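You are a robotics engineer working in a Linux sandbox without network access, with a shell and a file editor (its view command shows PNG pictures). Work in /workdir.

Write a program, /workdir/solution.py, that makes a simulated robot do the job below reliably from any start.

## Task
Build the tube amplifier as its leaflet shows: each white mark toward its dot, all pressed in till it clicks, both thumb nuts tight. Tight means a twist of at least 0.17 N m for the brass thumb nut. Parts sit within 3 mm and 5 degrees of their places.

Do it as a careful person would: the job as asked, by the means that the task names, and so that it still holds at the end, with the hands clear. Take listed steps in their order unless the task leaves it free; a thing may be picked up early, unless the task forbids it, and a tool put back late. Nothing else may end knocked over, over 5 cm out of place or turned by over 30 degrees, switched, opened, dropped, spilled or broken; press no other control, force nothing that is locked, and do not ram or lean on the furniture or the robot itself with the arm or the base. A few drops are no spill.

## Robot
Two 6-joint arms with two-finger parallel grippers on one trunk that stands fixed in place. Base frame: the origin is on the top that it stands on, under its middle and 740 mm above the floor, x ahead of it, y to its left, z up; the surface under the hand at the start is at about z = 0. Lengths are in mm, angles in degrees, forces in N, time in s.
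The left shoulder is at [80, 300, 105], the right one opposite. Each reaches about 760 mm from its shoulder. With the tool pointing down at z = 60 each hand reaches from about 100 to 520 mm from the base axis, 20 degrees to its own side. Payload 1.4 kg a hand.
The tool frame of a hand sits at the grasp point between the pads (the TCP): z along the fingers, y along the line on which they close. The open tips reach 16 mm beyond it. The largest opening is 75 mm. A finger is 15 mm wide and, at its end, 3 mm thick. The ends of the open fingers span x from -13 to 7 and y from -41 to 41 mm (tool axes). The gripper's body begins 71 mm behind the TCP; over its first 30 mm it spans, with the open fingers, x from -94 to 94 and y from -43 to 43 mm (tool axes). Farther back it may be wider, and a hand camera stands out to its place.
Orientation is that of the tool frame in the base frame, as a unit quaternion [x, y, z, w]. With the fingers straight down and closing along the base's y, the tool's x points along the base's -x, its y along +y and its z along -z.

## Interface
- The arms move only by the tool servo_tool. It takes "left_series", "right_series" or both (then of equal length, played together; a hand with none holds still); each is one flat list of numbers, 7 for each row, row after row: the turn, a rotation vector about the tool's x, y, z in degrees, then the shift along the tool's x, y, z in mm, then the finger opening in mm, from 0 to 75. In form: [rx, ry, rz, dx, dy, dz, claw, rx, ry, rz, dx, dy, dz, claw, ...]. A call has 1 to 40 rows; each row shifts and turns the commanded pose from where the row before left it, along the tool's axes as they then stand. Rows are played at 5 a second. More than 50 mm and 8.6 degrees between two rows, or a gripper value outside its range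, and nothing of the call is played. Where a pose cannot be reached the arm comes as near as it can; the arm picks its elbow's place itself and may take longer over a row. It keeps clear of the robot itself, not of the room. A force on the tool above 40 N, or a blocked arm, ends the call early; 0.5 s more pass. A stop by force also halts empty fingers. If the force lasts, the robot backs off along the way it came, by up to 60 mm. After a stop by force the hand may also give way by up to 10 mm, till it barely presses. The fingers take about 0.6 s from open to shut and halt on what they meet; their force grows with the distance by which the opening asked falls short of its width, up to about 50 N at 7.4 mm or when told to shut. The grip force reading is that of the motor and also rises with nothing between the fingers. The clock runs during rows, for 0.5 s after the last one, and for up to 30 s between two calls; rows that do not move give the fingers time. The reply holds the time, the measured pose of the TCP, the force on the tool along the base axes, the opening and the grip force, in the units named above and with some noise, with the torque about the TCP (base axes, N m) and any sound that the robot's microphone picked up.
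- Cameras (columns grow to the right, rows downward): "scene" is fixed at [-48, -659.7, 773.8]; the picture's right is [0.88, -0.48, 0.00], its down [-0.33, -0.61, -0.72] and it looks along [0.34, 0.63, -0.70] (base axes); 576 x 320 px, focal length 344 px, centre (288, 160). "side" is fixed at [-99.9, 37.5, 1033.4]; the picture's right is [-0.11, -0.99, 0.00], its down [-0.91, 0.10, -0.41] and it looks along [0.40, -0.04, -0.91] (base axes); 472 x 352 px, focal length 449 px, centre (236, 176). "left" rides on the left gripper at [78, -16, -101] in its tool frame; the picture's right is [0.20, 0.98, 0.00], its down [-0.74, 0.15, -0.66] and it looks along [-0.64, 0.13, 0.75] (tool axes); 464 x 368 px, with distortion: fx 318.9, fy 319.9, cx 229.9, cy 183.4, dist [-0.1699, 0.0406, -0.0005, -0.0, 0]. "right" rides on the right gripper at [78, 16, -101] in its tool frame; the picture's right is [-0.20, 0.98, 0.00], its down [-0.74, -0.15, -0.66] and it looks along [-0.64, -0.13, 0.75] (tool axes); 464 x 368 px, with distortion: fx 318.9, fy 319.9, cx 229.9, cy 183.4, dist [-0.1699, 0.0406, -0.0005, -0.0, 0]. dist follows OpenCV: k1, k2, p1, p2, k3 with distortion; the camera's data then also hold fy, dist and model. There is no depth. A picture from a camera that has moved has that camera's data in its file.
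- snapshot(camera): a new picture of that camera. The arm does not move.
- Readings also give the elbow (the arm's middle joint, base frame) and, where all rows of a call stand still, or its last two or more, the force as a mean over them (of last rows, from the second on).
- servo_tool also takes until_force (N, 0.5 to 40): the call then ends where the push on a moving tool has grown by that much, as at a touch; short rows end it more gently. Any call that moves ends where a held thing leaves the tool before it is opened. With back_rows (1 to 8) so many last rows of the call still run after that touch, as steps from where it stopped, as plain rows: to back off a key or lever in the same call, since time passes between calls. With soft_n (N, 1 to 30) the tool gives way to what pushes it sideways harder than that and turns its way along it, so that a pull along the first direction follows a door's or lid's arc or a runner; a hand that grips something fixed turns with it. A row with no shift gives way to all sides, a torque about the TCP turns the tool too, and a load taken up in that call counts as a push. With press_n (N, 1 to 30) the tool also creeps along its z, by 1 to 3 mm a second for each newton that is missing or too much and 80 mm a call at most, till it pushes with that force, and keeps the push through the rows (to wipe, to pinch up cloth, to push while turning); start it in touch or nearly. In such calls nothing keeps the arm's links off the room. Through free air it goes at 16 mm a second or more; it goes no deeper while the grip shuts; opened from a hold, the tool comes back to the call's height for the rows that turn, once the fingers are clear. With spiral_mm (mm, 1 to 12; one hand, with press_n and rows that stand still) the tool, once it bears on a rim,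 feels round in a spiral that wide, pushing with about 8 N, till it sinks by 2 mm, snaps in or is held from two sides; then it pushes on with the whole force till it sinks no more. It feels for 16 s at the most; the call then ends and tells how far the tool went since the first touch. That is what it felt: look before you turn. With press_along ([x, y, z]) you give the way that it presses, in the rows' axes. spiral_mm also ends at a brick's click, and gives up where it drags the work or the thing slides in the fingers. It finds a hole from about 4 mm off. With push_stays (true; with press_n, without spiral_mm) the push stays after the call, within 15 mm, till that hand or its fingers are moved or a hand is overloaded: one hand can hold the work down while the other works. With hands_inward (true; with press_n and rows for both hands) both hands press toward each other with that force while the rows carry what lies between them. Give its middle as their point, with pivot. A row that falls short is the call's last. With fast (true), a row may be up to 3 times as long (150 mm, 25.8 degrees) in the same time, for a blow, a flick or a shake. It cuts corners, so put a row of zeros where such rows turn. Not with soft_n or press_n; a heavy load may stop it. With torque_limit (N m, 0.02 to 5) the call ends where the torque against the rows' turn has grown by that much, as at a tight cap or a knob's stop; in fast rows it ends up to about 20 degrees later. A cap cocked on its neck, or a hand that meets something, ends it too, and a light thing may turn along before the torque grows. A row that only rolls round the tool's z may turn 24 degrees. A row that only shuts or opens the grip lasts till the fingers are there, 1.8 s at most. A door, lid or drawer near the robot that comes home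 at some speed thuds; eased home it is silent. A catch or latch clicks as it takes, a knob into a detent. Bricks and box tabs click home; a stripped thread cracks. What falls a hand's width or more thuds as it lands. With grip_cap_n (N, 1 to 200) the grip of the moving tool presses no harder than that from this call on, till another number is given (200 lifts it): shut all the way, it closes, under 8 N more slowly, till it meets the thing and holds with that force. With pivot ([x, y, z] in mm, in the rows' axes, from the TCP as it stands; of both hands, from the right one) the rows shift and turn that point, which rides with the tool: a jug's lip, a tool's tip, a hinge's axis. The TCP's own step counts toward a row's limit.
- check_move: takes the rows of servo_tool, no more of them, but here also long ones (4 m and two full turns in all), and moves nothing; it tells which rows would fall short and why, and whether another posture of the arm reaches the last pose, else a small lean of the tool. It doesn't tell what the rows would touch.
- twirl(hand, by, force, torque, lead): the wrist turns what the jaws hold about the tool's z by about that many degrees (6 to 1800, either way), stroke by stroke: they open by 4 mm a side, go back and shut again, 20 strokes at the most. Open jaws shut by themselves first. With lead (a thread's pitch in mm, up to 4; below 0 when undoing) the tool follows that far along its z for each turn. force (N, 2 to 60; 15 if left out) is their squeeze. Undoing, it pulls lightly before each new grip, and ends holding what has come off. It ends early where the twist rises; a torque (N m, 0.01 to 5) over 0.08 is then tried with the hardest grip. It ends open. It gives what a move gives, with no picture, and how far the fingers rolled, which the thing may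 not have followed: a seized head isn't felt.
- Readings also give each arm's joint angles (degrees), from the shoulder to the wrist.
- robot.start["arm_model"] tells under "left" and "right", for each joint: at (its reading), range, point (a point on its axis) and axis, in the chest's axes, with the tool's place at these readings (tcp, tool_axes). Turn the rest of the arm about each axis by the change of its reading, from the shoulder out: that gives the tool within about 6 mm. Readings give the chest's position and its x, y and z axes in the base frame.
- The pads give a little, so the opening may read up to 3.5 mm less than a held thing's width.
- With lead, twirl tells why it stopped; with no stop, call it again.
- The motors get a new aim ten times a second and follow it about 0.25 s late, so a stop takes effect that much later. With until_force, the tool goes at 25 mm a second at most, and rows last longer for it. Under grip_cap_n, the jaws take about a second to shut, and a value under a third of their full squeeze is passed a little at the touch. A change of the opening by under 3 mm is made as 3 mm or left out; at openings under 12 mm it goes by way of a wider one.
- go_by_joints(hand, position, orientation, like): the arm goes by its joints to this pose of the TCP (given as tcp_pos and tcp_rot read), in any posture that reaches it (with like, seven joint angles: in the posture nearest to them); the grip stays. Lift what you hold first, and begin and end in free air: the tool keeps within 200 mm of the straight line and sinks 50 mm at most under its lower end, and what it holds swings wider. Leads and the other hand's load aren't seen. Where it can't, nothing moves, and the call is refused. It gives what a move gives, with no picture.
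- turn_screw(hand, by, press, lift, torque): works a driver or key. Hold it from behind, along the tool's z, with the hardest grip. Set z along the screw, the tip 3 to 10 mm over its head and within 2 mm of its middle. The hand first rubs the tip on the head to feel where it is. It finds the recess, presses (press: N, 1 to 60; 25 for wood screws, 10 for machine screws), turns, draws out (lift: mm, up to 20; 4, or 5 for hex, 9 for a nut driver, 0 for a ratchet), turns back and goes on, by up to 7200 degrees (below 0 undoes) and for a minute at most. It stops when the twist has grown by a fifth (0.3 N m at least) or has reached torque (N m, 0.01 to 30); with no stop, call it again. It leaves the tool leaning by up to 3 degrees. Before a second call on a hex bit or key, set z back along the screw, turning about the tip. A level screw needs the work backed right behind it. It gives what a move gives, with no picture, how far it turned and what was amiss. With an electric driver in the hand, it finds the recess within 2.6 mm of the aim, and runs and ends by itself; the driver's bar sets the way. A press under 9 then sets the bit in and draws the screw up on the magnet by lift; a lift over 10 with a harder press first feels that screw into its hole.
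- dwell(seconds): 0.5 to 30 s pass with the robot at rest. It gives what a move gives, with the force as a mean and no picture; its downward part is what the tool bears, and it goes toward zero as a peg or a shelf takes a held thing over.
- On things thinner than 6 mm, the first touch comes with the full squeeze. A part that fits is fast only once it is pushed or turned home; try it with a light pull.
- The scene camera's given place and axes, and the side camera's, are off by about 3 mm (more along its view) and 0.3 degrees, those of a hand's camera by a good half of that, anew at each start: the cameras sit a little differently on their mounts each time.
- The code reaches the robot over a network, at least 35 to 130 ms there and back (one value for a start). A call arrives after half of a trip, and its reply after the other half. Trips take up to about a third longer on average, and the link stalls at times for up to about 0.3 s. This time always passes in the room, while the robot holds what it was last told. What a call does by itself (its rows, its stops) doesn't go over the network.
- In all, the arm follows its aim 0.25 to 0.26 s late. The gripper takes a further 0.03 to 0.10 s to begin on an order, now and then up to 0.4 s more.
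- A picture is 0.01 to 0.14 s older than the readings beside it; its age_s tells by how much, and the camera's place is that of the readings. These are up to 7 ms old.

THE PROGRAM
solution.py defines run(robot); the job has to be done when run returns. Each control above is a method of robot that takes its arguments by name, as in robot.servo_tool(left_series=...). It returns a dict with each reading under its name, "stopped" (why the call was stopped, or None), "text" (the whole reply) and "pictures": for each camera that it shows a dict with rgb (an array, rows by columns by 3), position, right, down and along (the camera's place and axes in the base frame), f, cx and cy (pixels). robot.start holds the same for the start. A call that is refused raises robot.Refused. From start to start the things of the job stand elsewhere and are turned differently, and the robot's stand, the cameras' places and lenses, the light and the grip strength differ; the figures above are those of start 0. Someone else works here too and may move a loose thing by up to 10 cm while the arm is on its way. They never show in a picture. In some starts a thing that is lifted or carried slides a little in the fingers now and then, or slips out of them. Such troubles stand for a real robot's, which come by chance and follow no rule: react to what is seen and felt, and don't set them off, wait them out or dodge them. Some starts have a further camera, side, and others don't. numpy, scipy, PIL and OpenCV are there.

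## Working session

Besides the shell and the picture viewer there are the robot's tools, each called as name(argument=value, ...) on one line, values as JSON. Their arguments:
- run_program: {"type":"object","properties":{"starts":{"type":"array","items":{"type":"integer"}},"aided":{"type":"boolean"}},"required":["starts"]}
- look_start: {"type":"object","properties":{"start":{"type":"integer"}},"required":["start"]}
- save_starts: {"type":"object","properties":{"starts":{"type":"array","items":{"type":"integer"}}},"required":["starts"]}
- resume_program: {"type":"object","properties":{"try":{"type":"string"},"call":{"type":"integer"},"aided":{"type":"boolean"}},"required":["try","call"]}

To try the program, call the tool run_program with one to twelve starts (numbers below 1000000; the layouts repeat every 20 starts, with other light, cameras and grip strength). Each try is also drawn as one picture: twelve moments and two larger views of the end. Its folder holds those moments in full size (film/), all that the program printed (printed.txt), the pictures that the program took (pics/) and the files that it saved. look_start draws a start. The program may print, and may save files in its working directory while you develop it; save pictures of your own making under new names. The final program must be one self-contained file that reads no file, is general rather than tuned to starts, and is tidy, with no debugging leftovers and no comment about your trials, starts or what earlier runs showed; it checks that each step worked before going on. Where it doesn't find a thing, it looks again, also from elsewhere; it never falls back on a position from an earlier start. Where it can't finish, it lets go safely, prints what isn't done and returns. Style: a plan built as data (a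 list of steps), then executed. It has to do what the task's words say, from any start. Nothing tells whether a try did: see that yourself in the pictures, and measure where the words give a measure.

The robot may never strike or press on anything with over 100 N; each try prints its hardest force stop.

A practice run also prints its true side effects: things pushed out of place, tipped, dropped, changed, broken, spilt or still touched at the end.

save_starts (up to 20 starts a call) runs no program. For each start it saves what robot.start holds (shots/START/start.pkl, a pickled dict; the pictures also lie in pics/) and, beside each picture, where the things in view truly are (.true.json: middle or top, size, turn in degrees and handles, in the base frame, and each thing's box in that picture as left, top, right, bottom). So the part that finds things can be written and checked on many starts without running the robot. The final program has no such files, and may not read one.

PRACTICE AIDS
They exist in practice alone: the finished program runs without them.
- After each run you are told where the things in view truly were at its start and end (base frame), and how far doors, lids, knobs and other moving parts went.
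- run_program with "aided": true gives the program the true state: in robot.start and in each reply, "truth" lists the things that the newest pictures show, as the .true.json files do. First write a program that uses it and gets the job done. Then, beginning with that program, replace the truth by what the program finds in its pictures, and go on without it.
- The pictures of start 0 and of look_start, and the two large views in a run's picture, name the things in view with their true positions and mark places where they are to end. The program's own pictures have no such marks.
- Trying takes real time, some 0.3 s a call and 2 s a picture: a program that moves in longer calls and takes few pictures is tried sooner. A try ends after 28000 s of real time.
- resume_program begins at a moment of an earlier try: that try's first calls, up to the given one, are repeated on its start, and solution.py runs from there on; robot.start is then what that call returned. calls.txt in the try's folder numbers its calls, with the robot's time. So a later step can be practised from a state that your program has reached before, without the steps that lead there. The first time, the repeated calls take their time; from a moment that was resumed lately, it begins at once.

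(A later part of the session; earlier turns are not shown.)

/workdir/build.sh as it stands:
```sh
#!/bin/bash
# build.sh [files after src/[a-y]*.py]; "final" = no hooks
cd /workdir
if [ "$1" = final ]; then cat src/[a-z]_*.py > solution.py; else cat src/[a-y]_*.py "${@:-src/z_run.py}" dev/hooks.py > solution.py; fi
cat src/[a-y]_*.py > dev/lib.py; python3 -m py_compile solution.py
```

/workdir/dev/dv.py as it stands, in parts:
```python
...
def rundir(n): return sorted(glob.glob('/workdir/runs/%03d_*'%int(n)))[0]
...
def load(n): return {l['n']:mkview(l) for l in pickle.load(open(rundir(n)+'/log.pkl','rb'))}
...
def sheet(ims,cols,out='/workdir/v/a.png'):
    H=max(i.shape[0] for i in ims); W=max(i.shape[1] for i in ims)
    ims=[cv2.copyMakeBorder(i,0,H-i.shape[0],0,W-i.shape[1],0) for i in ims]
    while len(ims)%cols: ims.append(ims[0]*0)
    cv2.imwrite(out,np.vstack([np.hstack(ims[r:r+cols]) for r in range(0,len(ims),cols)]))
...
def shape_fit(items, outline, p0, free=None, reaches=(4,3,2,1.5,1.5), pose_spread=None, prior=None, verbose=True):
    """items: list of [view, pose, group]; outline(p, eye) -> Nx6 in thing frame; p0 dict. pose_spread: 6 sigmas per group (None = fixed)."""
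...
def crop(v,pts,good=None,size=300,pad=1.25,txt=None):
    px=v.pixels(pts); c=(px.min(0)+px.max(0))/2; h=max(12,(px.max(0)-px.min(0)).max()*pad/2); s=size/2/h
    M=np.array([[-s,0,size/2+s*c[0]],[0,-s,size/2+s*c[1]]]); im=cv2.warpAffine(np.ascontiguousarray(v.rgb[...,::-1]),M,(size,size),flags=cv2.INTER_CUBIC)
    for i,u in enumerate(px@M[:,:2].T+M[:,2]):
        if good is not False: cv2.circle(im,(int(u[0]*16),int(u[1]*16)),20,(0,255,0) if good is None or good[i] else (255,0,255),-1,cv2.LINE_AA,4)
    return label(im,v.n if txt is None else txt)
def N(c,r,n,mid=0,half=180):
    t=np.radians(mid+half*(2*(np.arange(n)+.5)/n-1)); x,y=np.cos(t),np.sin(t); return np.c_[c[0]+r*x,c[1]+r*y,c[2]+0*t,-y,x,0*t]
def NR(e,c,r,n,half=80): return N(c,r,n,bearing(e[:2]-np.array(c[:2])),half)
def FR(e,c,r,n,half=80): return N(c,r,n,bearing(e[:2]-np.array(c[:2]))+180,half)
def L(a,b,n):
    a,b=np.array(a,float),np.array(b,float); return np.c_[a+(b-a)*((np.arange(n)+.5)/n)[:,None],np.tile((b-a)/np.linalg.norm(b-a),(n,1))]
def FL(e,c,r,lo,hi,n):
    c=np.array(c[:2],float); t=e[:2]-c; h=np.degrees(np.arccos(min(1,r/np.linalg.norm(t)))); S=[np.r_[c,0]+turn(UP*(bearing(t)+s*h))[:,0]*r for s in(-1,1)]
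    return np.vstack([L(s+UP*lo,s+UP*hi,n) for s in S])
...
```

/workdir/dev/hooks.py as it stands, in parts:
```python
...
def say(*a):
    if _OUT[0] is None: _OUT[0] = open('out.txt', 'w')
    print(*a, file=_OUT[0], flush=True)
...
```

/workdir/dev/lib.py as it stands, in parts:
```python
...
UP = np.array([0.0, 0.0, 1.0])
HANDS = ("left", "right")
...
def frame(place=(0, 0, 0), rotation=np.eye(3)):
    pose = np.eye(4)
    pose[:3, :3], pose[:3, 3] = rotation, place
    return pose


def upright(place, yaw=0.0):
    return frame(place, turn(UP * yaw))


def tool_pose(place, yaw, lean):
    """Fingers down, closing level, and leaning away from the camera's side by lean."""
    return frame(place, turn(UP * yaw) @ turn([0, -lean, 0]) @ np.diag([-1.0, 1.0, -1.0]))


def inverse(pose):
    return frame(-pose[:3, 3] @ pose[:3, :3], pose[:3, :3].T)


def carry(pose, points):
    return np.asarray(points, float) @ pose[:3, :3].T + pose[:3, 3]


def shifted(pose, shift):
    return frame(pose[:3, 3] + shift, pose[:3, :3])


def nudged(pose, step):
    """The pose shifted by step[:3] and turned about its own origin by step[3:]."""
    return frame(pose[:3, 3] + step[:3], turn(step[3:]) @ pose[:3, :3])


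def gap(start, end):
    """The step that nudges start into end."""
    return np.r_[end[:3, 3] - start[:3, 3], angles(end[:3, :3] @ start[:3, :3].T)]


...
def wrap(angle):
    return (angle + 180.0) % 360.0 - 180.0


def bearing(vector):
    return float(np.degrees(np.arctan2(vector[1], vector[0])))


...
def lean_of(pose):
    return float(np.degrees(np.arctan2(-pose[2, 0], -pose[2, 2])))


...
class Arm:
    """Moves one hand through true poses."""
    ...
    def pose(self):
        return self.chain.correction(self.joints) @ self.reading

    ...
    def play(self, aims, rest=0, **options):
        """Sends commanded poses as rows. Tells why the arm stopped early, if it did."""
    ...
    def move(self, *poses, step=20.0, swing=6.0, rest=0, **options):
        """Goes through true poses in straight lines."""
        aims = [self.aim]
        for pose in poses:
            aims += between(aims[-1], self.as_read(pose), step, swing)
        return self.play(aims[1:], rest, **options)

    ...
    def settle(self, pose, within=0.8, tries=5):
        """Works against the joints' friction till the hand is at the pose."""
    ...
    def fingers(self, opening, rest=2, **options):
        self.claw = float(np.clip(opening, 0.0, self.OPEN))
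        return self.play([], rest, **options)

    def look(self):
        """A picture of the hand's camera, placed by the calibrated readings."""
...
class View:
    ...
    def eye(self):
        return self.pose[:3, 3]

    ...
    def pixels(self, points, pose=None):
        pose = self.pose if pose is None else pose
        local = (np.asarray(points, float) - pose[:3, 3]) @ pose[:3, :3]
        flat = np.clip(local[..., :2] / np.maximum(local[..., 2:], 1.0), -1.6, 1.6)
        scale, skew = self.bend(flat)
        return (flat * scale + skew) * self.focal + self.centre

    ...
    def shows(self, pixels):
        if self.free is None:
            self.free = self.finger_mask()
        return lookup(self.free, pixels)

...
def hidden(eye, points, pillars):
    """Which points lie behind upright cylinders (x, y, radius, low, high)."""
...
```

View /workdir/v/a.png

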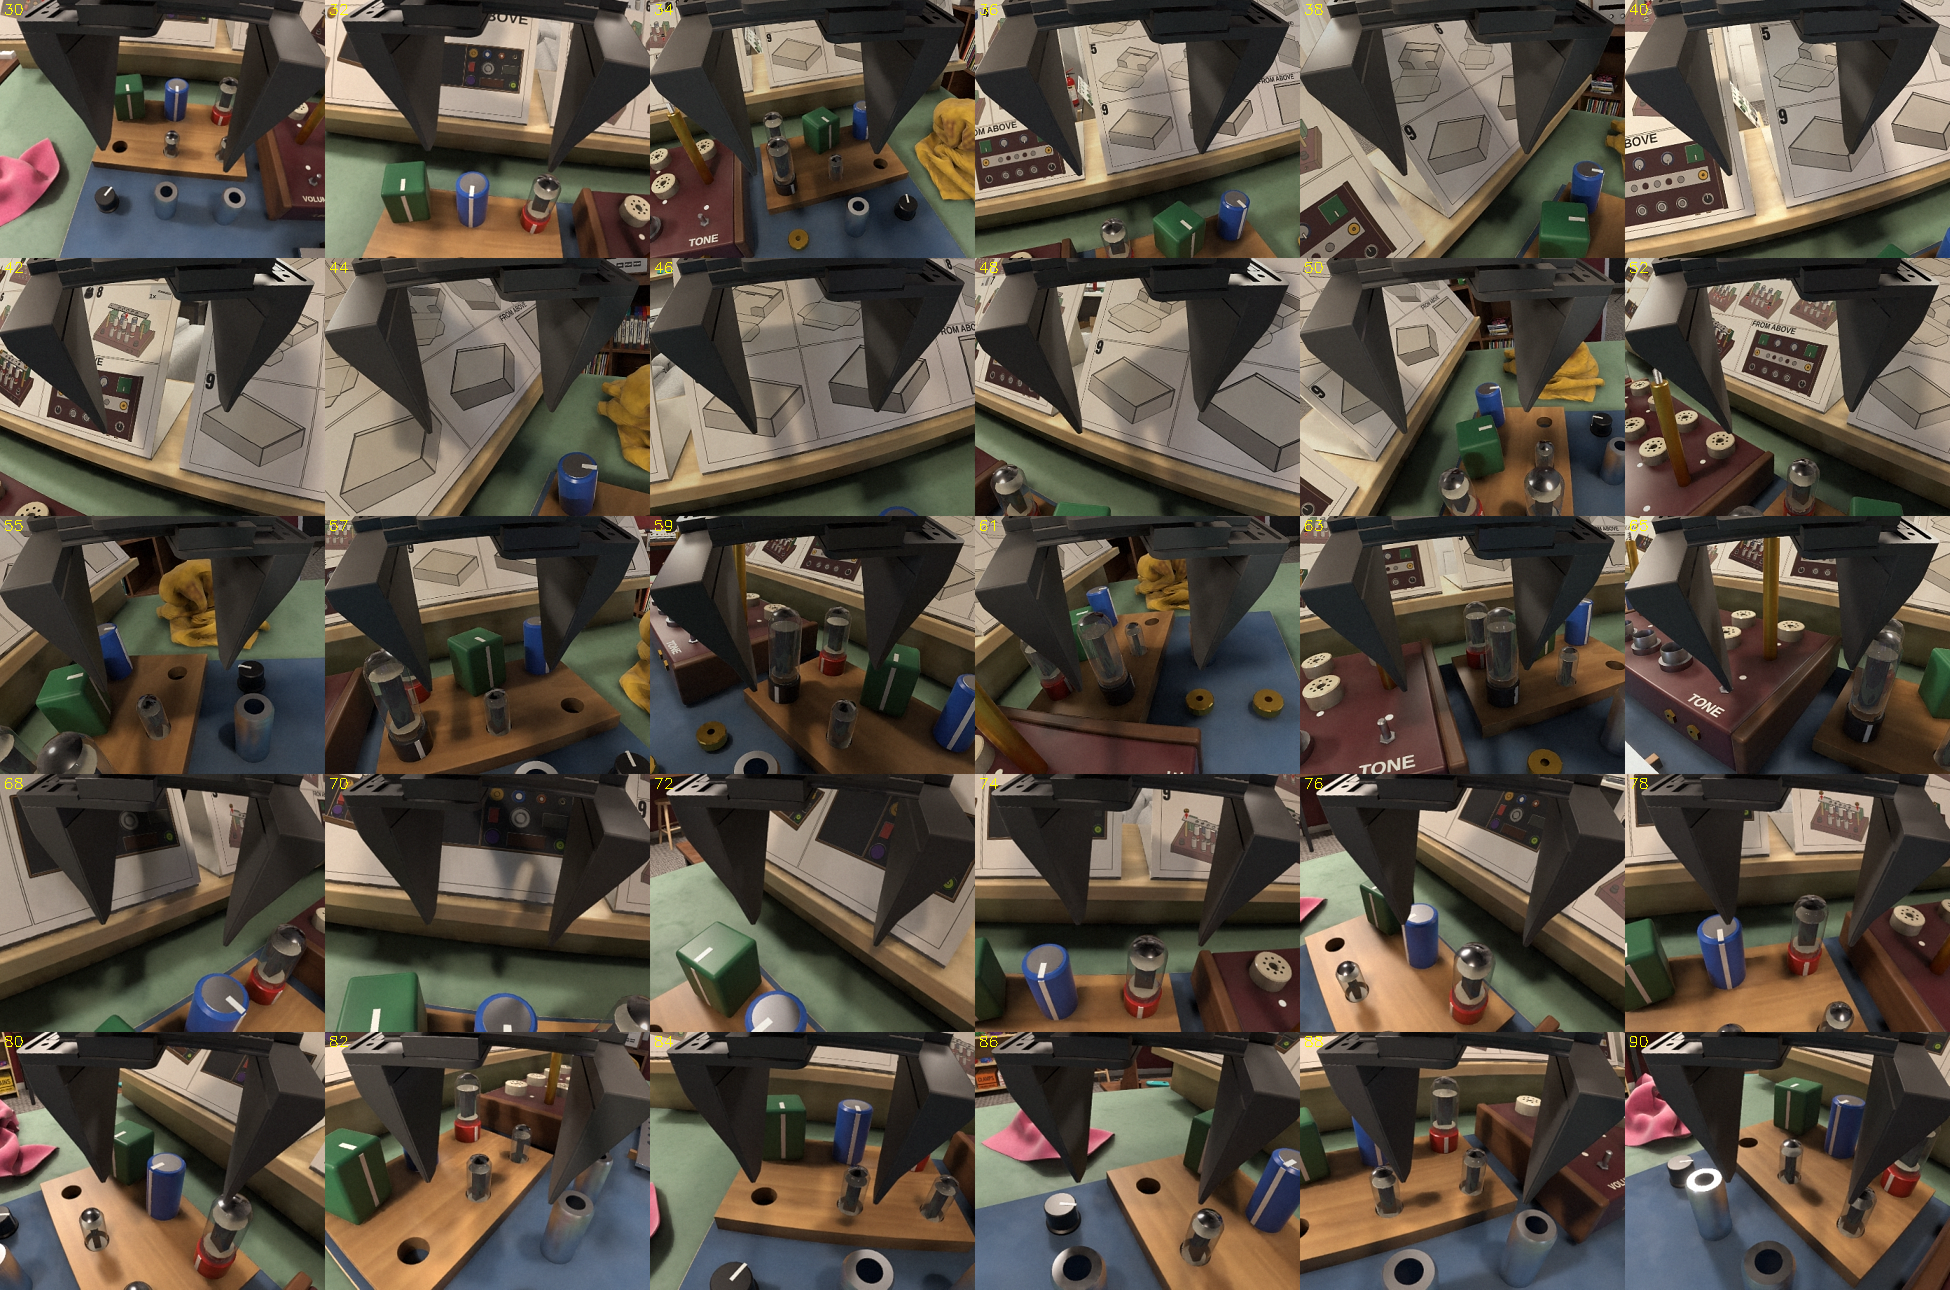

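```bash
cd /workdir/dev; cat > m5.py <<'EOF'
from dv import *
import itertools
NOM=dict(transformer=[(420,348,17),(420,-333,22)],cap=[(420,273,3),(420,-408,8)],red=[(420,198,-11),(420,-258,-6)],rect=[(345,-258,27)],small=[(345,198,0),(345,273,0),(345,-333,0)],shield=[(265,273,0),(265,198,0),(265,-333,0)],knob=[(265,348,-25),(265,-408,-20)],nut=[(265,-258,0),(205,-258,0)])
Z0=dict(transformer=25.5,cap=25.5,red=25.5,rect=25.5,small=9,shield=9,knob=9,nut=9)
H=dict(transformer=57,cap=61,red=80,rect=92,small=56,shield=53,knob=22,nut=12); RR=dict(transformer=28,cap=18,red=17,rect=17,small=11,shield=14,knob=15,nut=13)
def BOX(e,h,lo,hi,r):
    half=np.array([h-r,h-r,(hi-lo)/2-r]); c=np.array([0,0,(hi+lo)/2]); E=np.eye(3); o=[]
    for ax in range(3):
        a,b=(ax+1)%3,(ax+2)%3
        for s,t in itertools.product((1,-1),repeat=2):
            m=c+s*half[a]*E[a]+t*half[b]*E[b]; f1=s*(e-m)[a]-r; f2=t*(e-m)[b]-r
            n=abs(f2)*s*E[a]+abs(f1)*t*E[b]; n/=np.linalg.norm(n)
            if f1*f2<0: o.append(L(m+r*n-half[ax]*E[ax],m+r*n+half[ax]*E[ax],10))
    return np.vstack(o)
def ST(x,w,z0,z1,n): return np.vstack([L((-x,s*w,z0+1.5),(-x,s*w,z1-1.5),n) for s in(1,-1)]+[L((-x,-1,z),(-x,1,z),2) for z in(z0,z1)])
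def TM(z,x0,x1,w): return np.vstack([L((x0+1,s*w,z),(x1-1,s*w,z),4) for s in(1,-1)]+[L((x,-.5,z),(x,.5,z),1) for x in(x0,x1)])
O=(0,0)
def tube(p,e): return np.vstack([NR(e,(0,0,0.5),p['rb'],14,70),FL(e,O,p['rb'],3,17,5),ST(p['sx'],p['sw'],p['s0'],p['s1'],5),NR(e,(0,0,p['z1']),p['rm'],12,85),NR(e,(0,0,p['z2']),p['rm'],12,85),NR(e,(0,0,p['zg']),p['rg'],10,80),FL(e,O,p['rl'],30,p['z2']-3,6)])
M=dict(
 transformer=(lambda p,e:np.vstack([BOX(e,p['h'],0,p['top'],p['r']),ST(p['sx'],p['sw'],p['s0'],p['s1'],12),TM(p['top']+.3,p['t0'],p['t1'],p['tw'])]),dict(h=22.5,top=57.5,r=3.5,sx=23,sw=2.2,s0=2,s1=52,t0=-17,t1=-5,tw=2)),
 cap=(lambda p,e:np.vstack([NR(e,(0,0,.5),p['r']-.3,14,70),FL(e,O,p['r'],4,55,12),ST(p['sx'],p['sw'],p['s0'],p['s1'],12),N((0,0,p['top']),p['rd'],24)]),dict(r=17.3,top=61,rd=13.5,sx=17.5,sw=2.2,s0=2,s1=56)),
 red=(tube,dict(rb=16.3,sx=16.6,sw=2.2,s0=1,s1=17.5,z1=28,rm=12.6,z2=62,zg=75,rg=10.5,rl=15)),
 rect=(tube,dict(rb=16.3,sx=16.6,sw=2.2,s0=1,s1=17.5,z1=28,rm=12.6,z2=74,zg=87,rg=10.5,rl=15)),
 small=(lambda p,e:np.vstack([NR(e,(0,0,p['z1']),p['rm'],10,85),NR(e,(0,0,p['z2']),p['rm'],10,85),NR(e,(0,0,p['zg']),p['rg'],10,80),FL(e,O,p['rl'],20,42,6)]),dict(z1=13,rm=8.3,z2=43,zg=53,rg=7.3,rl=10.2)),
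 shield=(lambda p,e:np.vstack([NR(e,(0,0,0),p['r'],12,70),FL(e,O,p['r'],4,48,10),N((0,0,p['top']),p['rt'],24),N((0,0,p['top']),p['rh'],16)]),dict(r=13.8,top=53.2,rt=12.1,rh=6.6)),
 knob=(lambda p,e:np.vstack([NR(e,(0,0,0),p['rs'],14,75),FL(e,O,p['r'],8,18,4),N((0,0,p['top']),p['rt'],24),TM(p['top']+.3,p['t0'],p['t1'],p['tw'])]),dict(rs=14.5,r=13,top=21.3,rt=12.3,t0=1.5,t1=13.5,tw=1.1)),
 nut=(lambda p,e:np.vstack([NR(e,(0,0,0.5),p['r']-.3,12,70),FR(e,(0,0,p['top']-.4),p['r']-.3,14,80),N((0,0,p['top']),p['rh'],12)]),dict(r=12.3,top=11,rh=3.1)))
def items(kind,runs=(6,7,8)):
    I=[]
    for run in runs:
        V=load(run); C=pickle.load(open(rundir(run)+'/cal.pkl','rb'))[0]; T=C@inverse(upright([357,-30,61]))
        gone={k:n for k,n in zip(('transformer','cap','red','rect','small','shield','knob'),(39,79,118,155,191,228,261))} if run==7 else {}
        for i,(x,y,w) in enumerate(NOM[kind]):
            P=T@upright([x,y,Z0[kind]],w)
            for n,v in V.items():
                if y<0 and n>gone.get(kind,1e9) or run==7 and (n<28 or v.hand=='left'): continue
                pil=[(*carry(T,[a,b,0])[:2],RR[k],0,Z0[k]+H[k]) for k in NOM for a,b,_ in NOM[k] if (a,b)!=(x,y) and not(b<0 and n>gone.get(k,1e9))]
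                pts=carry(P,np.vstack([N((0,0,z),RR[kind]*.8,8) for z in(0,H[kind]/2,H[kind])])[:,:3])
                if (v.shows(v.pixels(pts))&~hidden(v.eye,pts,pil)).mean()>.85 and np.linalg.norm(v.eye-P[:3,3])<300 and (kind in('small','shield','nut','knob') or abs(wrap(bearing(carry(inverse(P),v.eye))-180))<65): I.append([v,P,(run,v.hand,i),pil])
    return I
if __name__=='__main__':
  ims=[]
  for kind in sys.argv[1:]:
    I=items(kind); f,p=M[kind]; print(kind,[(it[2][0],it[0].n) for it in I])
    for g in {it[2] for it in I}:
        J=[it for it in I if it[2]==g]; q,d,P,G=shape_fit(J,f,p,free=[list(p)[0]],prior={list(p)[0]:.001},reaches=(9,7,5,3),pose_spread=np.array([3,3,2,.5,.5,3]),verbose=False)
        for it in J: it[1]=nudged(it[1],d[g])
    for rep in range(2):
        q,d,P,G=shape_fit(I,f,p,reaches=(5,4,3,2),pose_spread=np.array([3,3,2,.5,.5,3]),verbose=False); p=q
        for it in I: it[1]=nudged(it[1],d[it[2]])
    J=[[it[0],it[1],k,it[3]] for k,it in enumerate(I)]
    q,d,P,G=shape_fit(J,f,p,reaches=(2,1.5),pose_spread=np.array([.4,.4,.4,.3,.3,.5]))
    print(' z',[round(it[1][2,3],1) for it in I])
    o=np.argsort([np.linalg.norm(it[0].eye-it[1][:3,3]) for it in I])[:6]
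    row=[crop(I[k][0],P[k],G[k],300,1.3) for k in o]; ims+=row+[row[0]*0]*(6-len(row))
  sheet(ims,6,'/workdir/v/%s.png'%('a' if sys.argv[1]=='transformer' else 'b'))
EOF
(python3 m5.py transformer cap red rect > /tmp/o1 2>&1 &  python3 m5.py small shield knob nut > /tmp/o2 2>&1; wait); cat /tmp/o1 /tmp/o2 | sed 's/np.float64//g'
```

```text
transformer [(6, 34), (6, 42), (7, 31), (7, 38), (8, 32), (8, 72), (8, 80), (8, 84), (8, 57)]
{'h': (22.56, 0.04), 'top': (57.71, 0.14), 'r': (3.36, 0.19), 'sx': (23.1, 0.07), 'sw': (2.19, 0.02), 's0': (4.51, 0.17), 's1': (53.87, 0.16), 't0': (-19.26, 0.13), 't1': (-3.86, 0.13), 'tw': (2.17, 0.03)} rms 0.25 good 0.87
 z [(26.0), (28.0), (27.2), (27.2), (26.3), (26.3), (26.3), (26.3), (26.2)]
cap [(6, 34), (6, 42), (7, 31), (7, 38), (7, 40), (7, 43), (7, 72), (7, 78), (8, 32), (8, 74), (8, 76), (8, 78), (8, 80), (8, 84)]
{'r': (17.42, 0.03), 'top': (61.24, 0.09), 'rd': (13.28, 0.03), 'sx': (17.46, 0.1), 'sw': (2.23, 0.01), 's0': (1.18, 0.18), 's1': (58.85, 0.14)} rms 0.34 good 0.83
 z [(27.3), (30.5), (27.6), (27.6), (27.6), (27.6), (27.6), (27.6), (26.6), (26.6), (26.6), (26.6), (26.6), (26.6)]
red [(6, 36), (7, 31), (7, 43), (7, 48), (7, 54), (7, 60), (7, 62), (7, 64), (7, 110), (8, 32), (8, 68), (8, 74), (8, 76), (8, 78), (8, 80), (8, 88), (8, 59)]
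{'rb': (15.66, 0.05), 'sx': (16.68, 0.08), 'sw': (2.25, 0.03), 's0': (2.59, 0.23), 's1': (23.42, 0.19), 'z1': (30.0, 0.11), 'rm': (12.29, 0.04), 'z2': (65.39, 0.13), 'zg': (78.03, 0.15), 'rg': (10.94, 0.07), 'rl': (14.81, 0.03)} rms 0.35 good 0.80
 z [(27.7), (24.5), (24.5), (24.5), (24.5), (24.5), (24.5), (24.5), (24.5), (24.6), (24.6), (24.6), (24.6), (24.6), (24.6), (24.6), (24.3)]
rect [(6, 38), (6, 42), (6, 44), (7, 149), (7, 154), (8, 59), (8, 65)]
{'rb': (16.03, 0.05), 'sx': (16.83, 0.15), 'sw': (2.24, 0.03), 's0': (2.31, 0.26), 's1': (22.28, 0.25), 'z1': (28.77, 0.15), 'rm': (12.25, 0.05), 'z2': (75.98, 0.2), 'zg': (88.66, 0.2), 'rg': (10.94, 0.08), 'rl': (14.89, 0.04)} rms 0.35 good 0.92
 z [(26.4), (26.4), (26.4), (24.8), (24.8), (24.9), (24.9)]
small [(6, 30), (6, 34), (6, 36), (6, 32), (6, 34), (6, 36), (6, 40), (6, 42), (6, 44), (7, 154), (7, 156), (7, 183), (7, 190), (8, 12), (8, 82), (8, 84), (8, 88), (8, 76), (8, 80), (8, 82), (8, 84), (8, 86), (8, 90), (8, 55), (8, 57), (8, 59), (8, 61), (8, 63)]
{'z1': (12.79, 0.19), 'rm': (8.76, 0.05), 'z2': (43.75, 0.18), 'zg': (52.54, 0.18), 'rg': (7.69, 0.06), 'rl': (10.56, 0.03)} rms 0.41 good 0.71
 z [(10.0), (10.0), (10.0), (8.5), (8.5), (8.5), (10.3), (10.3), (10.3), (7.8), (7.8), (7.8), (7.8), (8.1), (8.1), (8.1), (8.1), (11.2), (11.2), (11.2), (11.2), (11.2), (11.2), (10.9), (10.9), (10.9), (10.9), (10.9)]
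shield [(6, 32), (6, 12), (6, 30), (6, 32), (6, 40), (7, 222), (7, 227), (8, 30), (8, 82), (8, 90), (8, 88), (8, 55)]
{'r': (13.79, 0.03), 'top': (54.11, 0.13), 'rt': (12.21, 0.03), 'rh': (6.68, 0.02)} rms 0.25 good 0.79
 z [(5.8), (5.2), (5.2), (5.2), (8.0), (9.9), (9.9), (10.1), (10.1), (10.1), (8.3), (7.5)]
knob [(6, 30), (6, 32), (6, 40), (7, 222), (7, 227), (7, 229), (7, 232), (7, 253), (7, 260), (8, 86), (8, 55)]
{'rs': (15.23, 0.06), 'r': (12.83, 0.04), 'top': (21.36, 0.11), 'rt': (12.7, 0.03), 't0': (0.51, 0.11), 't1': (14.14, 0.12), 'tw': (1.41, 0.03)} rms 0.35 good 0.89
 z [(8.3), (8.3), (10.5), (9.2), (9.2), (9.2), (9.2), (9.2), (9.2), (8.4), (9.3)]
nut [(6, 38), (6, 40), (6, 38), (7, 222), (7, 227), (7, 229), (7, 270), (7, 273), (7, 277), (7, 279), (8, 25), (8, 59), (8, 61), (8, 61)]
{'r': (12.65, 0.03), 'top': (10.38, 0.08), 'rh': (2.97, 0.02)} rms 0.27 good 0.91
 z [(11.9), (11.9), (8.3), (14.9), (14.9), (14.9), (14.9), (14.9), (14.9), (14.9), (13.9), (13.9), (13.9), (29.0)]
```

View /workdir/v/a.png

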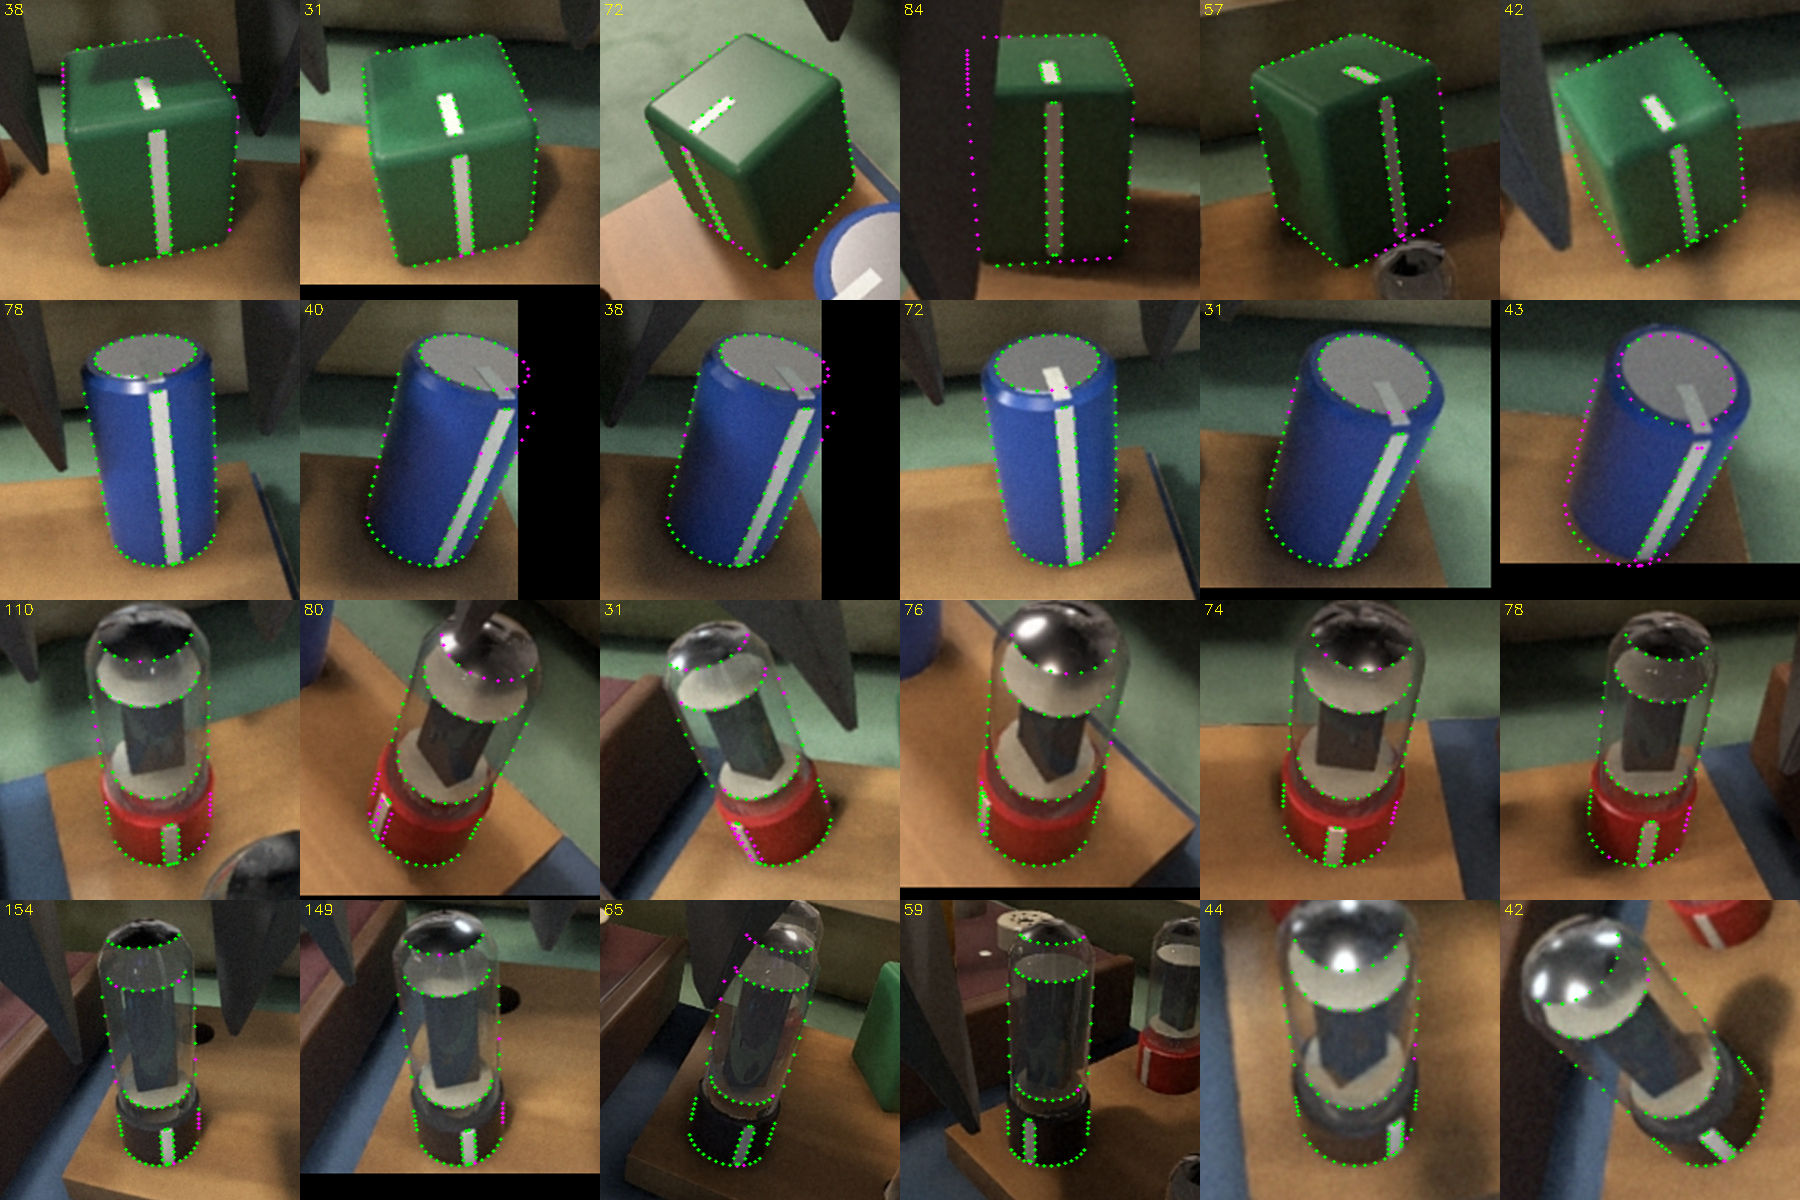

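View /workdir/v/b.png

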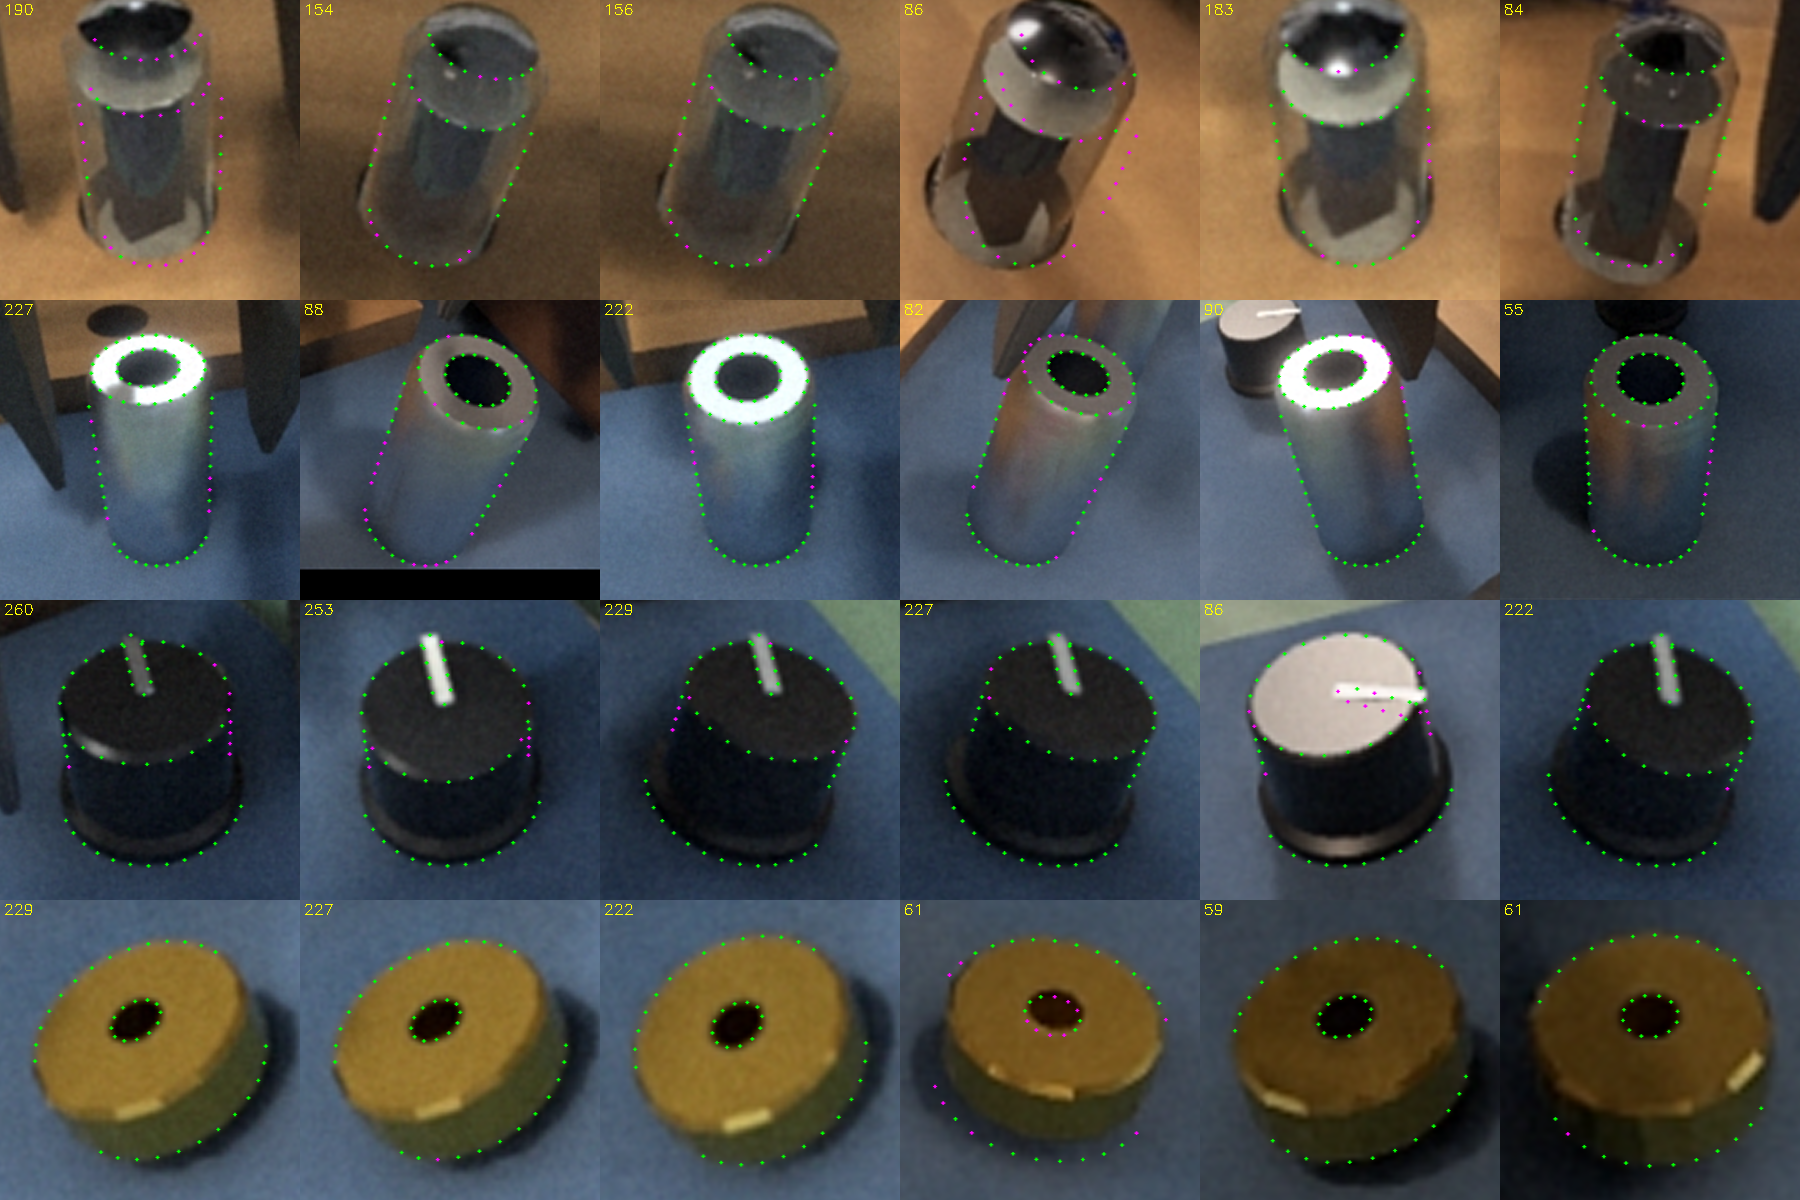

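```bash
cd /workdir
cat > solution.py <<'EOF'
import numpy as np
def run(robot):
    print(list(robot.start)[-4:], robot.start['right_tcp_pos'])
    d = np.array([0.4, -0.05, 0.91]); d /= np.linalg.norm(d)
    def show(t, r):
        print(t, r['right_tcp_pos'], r['right_contact_force'], r['right_wrist_torque'], [l for l in r['text'].split('\n') if 'heard' in l or 'stopped' in l or 'since' in l])
    show('p25', robot.servo_tool(right_series=[0]*70, press_n=25, press_along=d.tolist(), push_stays=True))
    show('p30', robot.servo_tool(right_series=[0]*70, press_n=30, press_along=d.tolist(), push_stays=True))
    for i in range(4):
        r = robot.servo_tool(right_series=[0,0,0,*(d*1.0),0]*2); show('row', r)
        if 'snap' in r['text'] or r['stopped']: break
EOF
```

```text
(no output)
```

resume_program(try="007_start8", call=101, aided=true)

```text
start 8: the program ran to its end; ended at 148 s after 6 calls; force stops 0; side effects: tube cap1 is still touched; picture: runs/009_start8/film.png
truly, at the start (base frame, mm): amplifier chassis middle [355.0, -30.0, 97.0], turned -90.0 degrees; guard bar middle [203.0, -30.0, 24.0], turned -90.0 degrees; output transformer middle [420.0, 348.0, 47.0], turned -73.0 degrees; can capacitor middle [420.0, 273.0, 49.0], turned -87.0 degrees; red-based power tube middle [420.0, 198.0, 58.0], turned -101.0 degrees; control knob middle [265.0, 348.0, 20.0], turned -115.0 degrees; output transformer middle [420.0, -333.0, 47.0], turned -68.0 degrees; can capacitor middle [420.0, -408.0, 49.0], turned -82.0 degrees; red-based power tube middle [420.0, -258.0, 58.0], turned -96.0 degrees; control knob middle [265.0, -408.0, 20.0], turned -110.0 degrees; black-based rectifier tube middle [345.0, -258.0, 64.0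], turned -63.0 degrees; small tube middle [345.0, 198.0, 37.0], turned -77.0 degrees; tube shield middle [265.0, 273.0, 36.0], turned -91.0 degrees; small tube middle [345.0, 273.0, 37.0], turned -105.0 degrees; tube shield middle [265.0, -333.0, 36.0], turned -119.0 degrees; small tube middle [345.0, -333.0, 37.0], turned -72.0 degrees
truly, at the end (base frame, mm): amplifier chassis middle [355.0, -30.0, 97.0], turned -90.0 degrees; guard bar middle [203.0, -30.0, 24.0], turned -90.0 degrees; output transformer middle [420.0, 348.0, 47.0], turned -73.0 degrees; can capacitor middle [420.0, 273.0, 49.0], turned -87.0 degrees; red-based power tube middle [420.0, 198.0, 58.0], turned -101.0 degrees; control knob middle [265.0, 348.0, 20.0], turned -115.0 degrees; output transformer middle [426.0, -142.0, 102.0], turned -88.0 degrees; can capacitor middle [421.0, -71.0, 100.0], turned -88.0 degrees; red-based power tube middle [420.0, -258.0, 58.0], turned -96.0 degrees; control knob middle [265.0, -408.0, 20.0], turned -110.0 degrees; black-based rectifier tube middle [345.0, -258.0, 64.0], turned -63.0 degrees; small tube middle [345.0, 198.0, 37.0], turned -77.0 degrees; tube shield middle [265.0, 273.0, 36.0], turned -91.0 degrees; small tube middle [345.0, 273.0, 37.0], turned -105.0 degrees; tube shield middle [265.0, -333.0, 36.0], turned -119.0 degrees; small tube middle [345.0, -333.0, 37.0], turned -72.0 degrees
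['stopped in row 10 (right hand)', 'truth', 'pictures', 'arm_model'] [414.0, -65.5, 129.8]
p25 [413.5, -65.9, 126.8] [-5.8, -4.1, 16.8] [-0.29, 0.31, -0.03] []
p30 [419.6, -65.5, 118.5] [-9.7, -3.9, 23.5] [-0.63, 0.28, -0.06] []
row [419.7, -65.4, 118.4] [-9.5, -3.8, 25.5] [-0.64, 0.32, -0.11] []
row [419.7, -65.4, 118.0] [-9.1, -3.8, 26.5] [-0.67, 0.28, -0.07] []
row [420.0, -65.5, 117.5] [-8.1, -3.8, 27.5] [-0.63, 0.31, -0.1] []
row [419.2, -66.2, 115.8] [-9.8, -3.0, 29.1] [-0.6, 0.23, -0.09] []
```

```bash
cd /workdir; ls runs/009_start8 runs/009_start8/film; cat > solution.py <<'EOF'
import numpy as np
def run(robot):
    d = np.array([0.38, -0.05, 0.92]); d /= np.linalg.norm(d)
    def show(t, r):
        p = robot.snapshot(camera='right'); c = [x for x in p['truth'] if 'capac' in x['name'] and x['centre'][2] > 80]
        print(t, r['right_tcp_pos'], r['right_contact_force'], r['right_wrist_torque'], [l[:60] for l in r['text'].split('\n') if 'heard' in l or 'stopped' in l or 'since' in l], c and (c[0]['centre'], c[0]['tilt'], c[0]['foot_top_z']))
    show('0', robot.dwell(seconds=.5))
    for f in (10, 18, 25, 30):
        try: show('p%d' % f, robot.servo_tool(right_series=[0]*70, press_n=f, press_along=d.tolist(), push_stays=True, soft_n=1))
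        except robot.Refused as e: print(e); show('p%d' % f, robot.servo_tool(right_series=[0]*70, press_n=f, press_along=d.tolist(), push_stays=True))
EOF
```

```text
runs/009_start8:
calls.txt
film
film.png
printed.txt
solution.py

runs/009_start8/film:
00_0s.png
01_16s.png
02_31s.png
03_37s.png
04_51s.png
05_65s.png
06_76s.png
07_101s.png
08_114s.png
09_120s.png
10_139s.png
11_148s.png
```

resume_program(try="007_start8", call=101, aided=true)

```text
start 8: the program ran to its end; ended at 151 s after 10 calls; force stops 0; side effects: tube cap1 is still touched; picture: runs/010_start8/film.png
truly, at the start (base frame, mm): amplifier chassis middle [355.0, -30.0, 97.0], turned -90.0 degrees; guard bar middle [203.0, -30.0, 24.0], turned -90.0 degrees; output transformer middle [420.0, 348.0, 47.0], turned -73.0 degrees; can capacitor middle [420.0, 273.0, 49.0], turned -87.0 degrees; red-based power tube middle [420.0, 198.0, 58.0], turned -101.0 degrees; control knob middle [265.0, 348.0, 20.0], turned -115.0 degrees; output transformer middle [420.0, -333.0, 47.0], turned -68.0 degrees; can capacitor middle [420.0, -408.0, 49.0], turned -82.0 degrees; red-based power tube middle [420.0, -258.0, 58.0], turned -96.0 degrees; control knob middle [265.0, -408.0, 20.0], turned -110.0 degrees; black-based rectifier tube middle [345.0, -258.0, 64.0], turned -63.0 degrees; small tube middle [345.0, 198.0, 37.0], turned -77.0 degrees; tube shield middle [265.0, 273.0, 36.0], turned -91.0 degrees; small tube middle [345.0, 273.0, 37.0], turned -105.0 degrees; tube shield middle [265.0, -333.0, 36.0], turned -119.0 degrees; small tube middle [345.0, -333.0, 37.0], turned -72.0 degrees
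truly, at the end (base frame, mm): amplifier chassis middle [355.0, -30.0, 97.0], turned -90.0 degrees; guard bar middle [203.0, -30.0, 24.0], turned -90.0 degrees; output transformer middle [420.0, 348.0, 47.0], turned -73.0 degrees; can capacitor middle [420.0, 273.0, 49.0], turned -87.0 degrees; output transformer middle [426.0, -142.0, 102.0], turned -88.0 degrees; can capacitor middle [421.0, -71.0, 100.0], turned -88.0 degrees; red-based power tube middle [420.0, -258.0, 58.0], turned -96.0 degrees; control knob middle [265.0, -408.0, 20.0], turned -110.0 degrees; black-based rectifier tube middle [345.0, -258.0, 64.0], turned -63.0 degrees; small tube middle [345.0, 198.0, 37.0], turned -77.0 degrees; tube shield middle [265.0, 273.0, 36.0], turned -91.0 degrees; small tube middle [345.0, 273.0, 37.0], turned -105.0 degrees; tube shield middle [265.0, -333.0, 36.0], turned -119.0 degrees; small tube middle [345.0, -333.0, 37.0], turned -72.0 degrees; tube shield middle [265.0, 198.0, 36.0], turned -86.0 degrees; brass thumb nut middle [265.0, -258.0, 17.0], turned 90.0 degrees
0 [413.8, -65.0, 129.7] [-0.1, 0.2, 0.3] [-0.01, 0.02, -0.01] [] ([418.0, -71.0, 102.0], 2, [64.0, 141.0])
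p10 [413.3, -65.8, 129.0] [0.7, 1.3, 8.8] [-0.17, 0.22, 0.0] [] ([417.0, -71.0, 102.0], 2, [64.0, 141.0])
p18 [412.2, -65.5, 127.6] [-0.2, 0.9, 15.8] [-0.26, 0.41, -0.01] [] ([417.0, -72.0, 102.0], 3, [63.0, 141.0])
p25 [419.4, -65.8, 123.8] [-5.3, -2.8, 20.7] [-0.35, 0.38, -0.03] [] ([421.0, -71.0, 100.0], 7, [60.0, 141.0])
p30 [419.4, -65.1, 118.3] [-8.3, -4.6, 26.3] [-0.66, 0.29, -0.06] [] ([421.0, -71.0, 100.0], 7, [60.0, 141.0])
```

```bash
cd /workdir; ls runs/010_start8/pics; python3 - <<'EOF'
import cv2,glob,numpy as np
F=sorted(glob.glob('runs/010_start8/pics/*right.png'))[-5:]
cv2.imwrite('v/a.png',np.hstack([cv2.resize(cv2.imread(f)[::-1,::-1][130:368,165:295],None,fx=3,fy=3,interpolation=cv2.INTER_CUBIC) for f in F]))
EOF
```

```text
123_right.json
123_right.png
125_right.json
125_right.png
127_right.json
127_right.png
130_right.json
130_right.png
132_right.json
132_right.png
```

View /workdir/v/a.png

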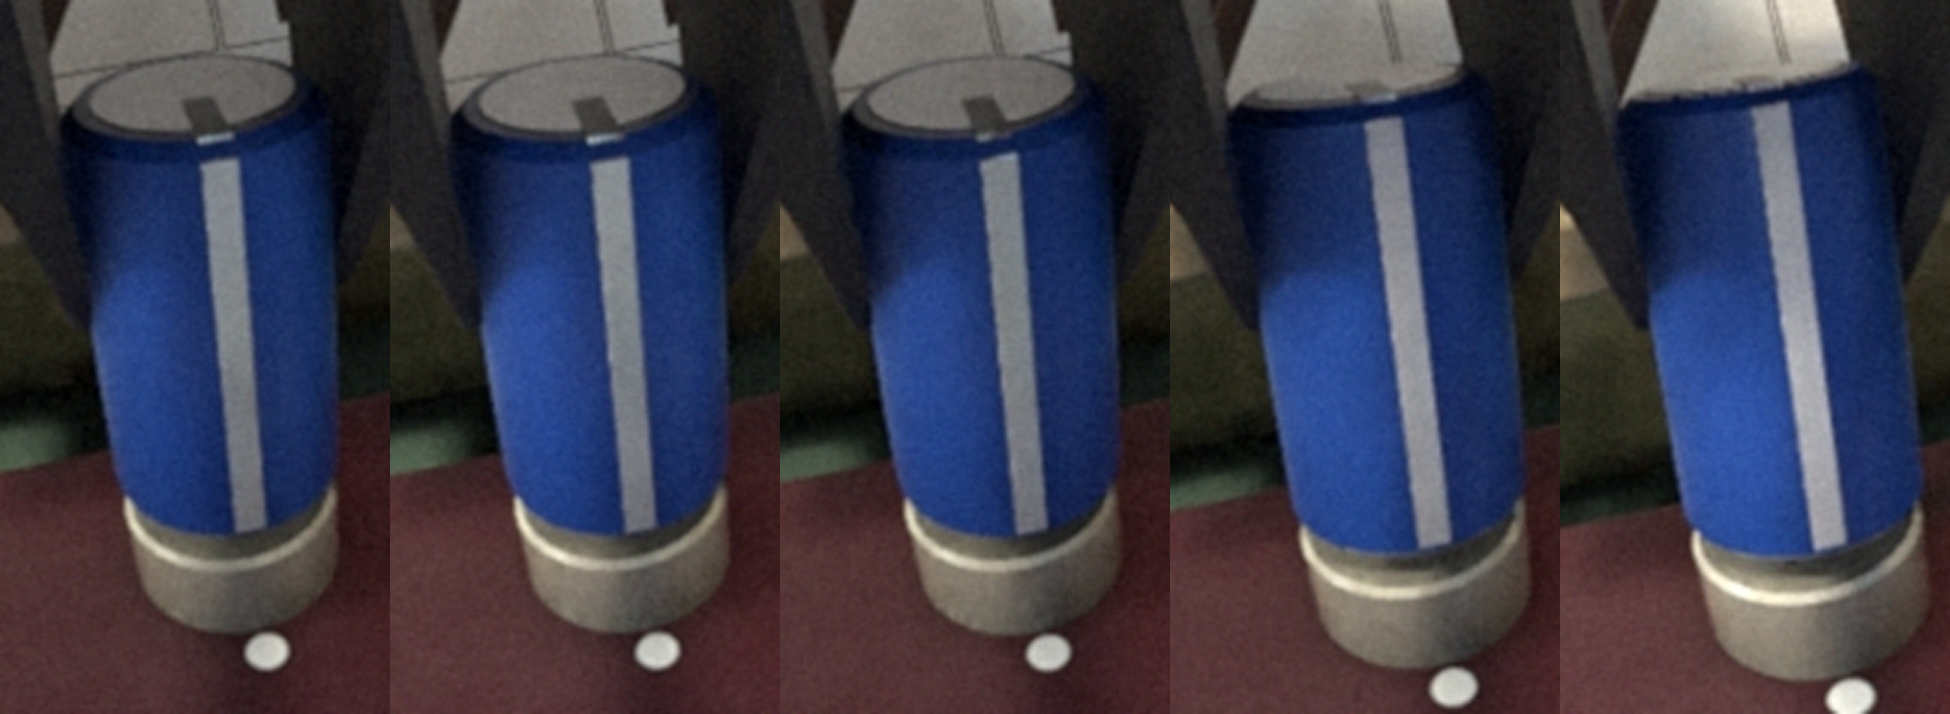

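```bash
cd /workdir; cat > dev/x4.py <<'EOF'
def revive(robot, run='007_start8'):
    class F: start = _pickle.load(open('/workdir/shots/8/start.pkl', 'rb'))
    C, E = _pickle.load(open('/workdir/runs/%s/cal.pkl' % run, 'rb')); arms = {}
    for h in HANDS:
        a = arms[h] = Arm(F, h); a.robot = robot; a.reply = robot.start; a.aim = a.reading; a.chain.errors = E[h]; a.claw = 0 if a.reply[h + '_finger_force'] > 5 else a.opening
    return arms, C
def show(a, t, name):
    r = a.reply; a.look(); c = [x for x in a.robot.truth if name in x['name'] and x['centre'][2] > 65]
    say(t, a.pose[:3, 3], round(lean_of(a.pose), 1), a.force, r['right_wrist_torque'], [l[:50] for l in r['text'].split('\n') if 'heard' in l or 'stopped' in l or 'since' in l], c and (c[0]['centre'], c[0]['tilt'], c[0]['foot_top_z']), 'aim-read', gap(a.reading, a.aim))
def run(robot):
    arms, C = revive(robot); a = arms['right']
    a.fingers(48, 3); show(a, 'open', 'capac')
    top = carry(C, [60, -40, 14.6 + 61 + 3]); P = lambda h: tool_pose(top + UP * h, 0, 24) @ frame([-7, 0, -16])
    a.move(shifted(a.pose, UP * 20), P(8), step=8); a.fingers(14, 3); a.settle(P(5)); show(a, 'over', 'capac')
    down = (a.aim[:3, :3].T @ -UP).tolist()
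    for f in (6, 12, 18, 24, 30):
        a.play([], 8, press_n=f, press_along=down, push_stays=True); show(a, f, 'capac')
        if 'snap' in a.reply['text']: break
    a.move(P(10)); show(a, 'end', 'capac')
EOF
./build.sh dev/x0.py dev/x4.py
```

```text
(no output)
```

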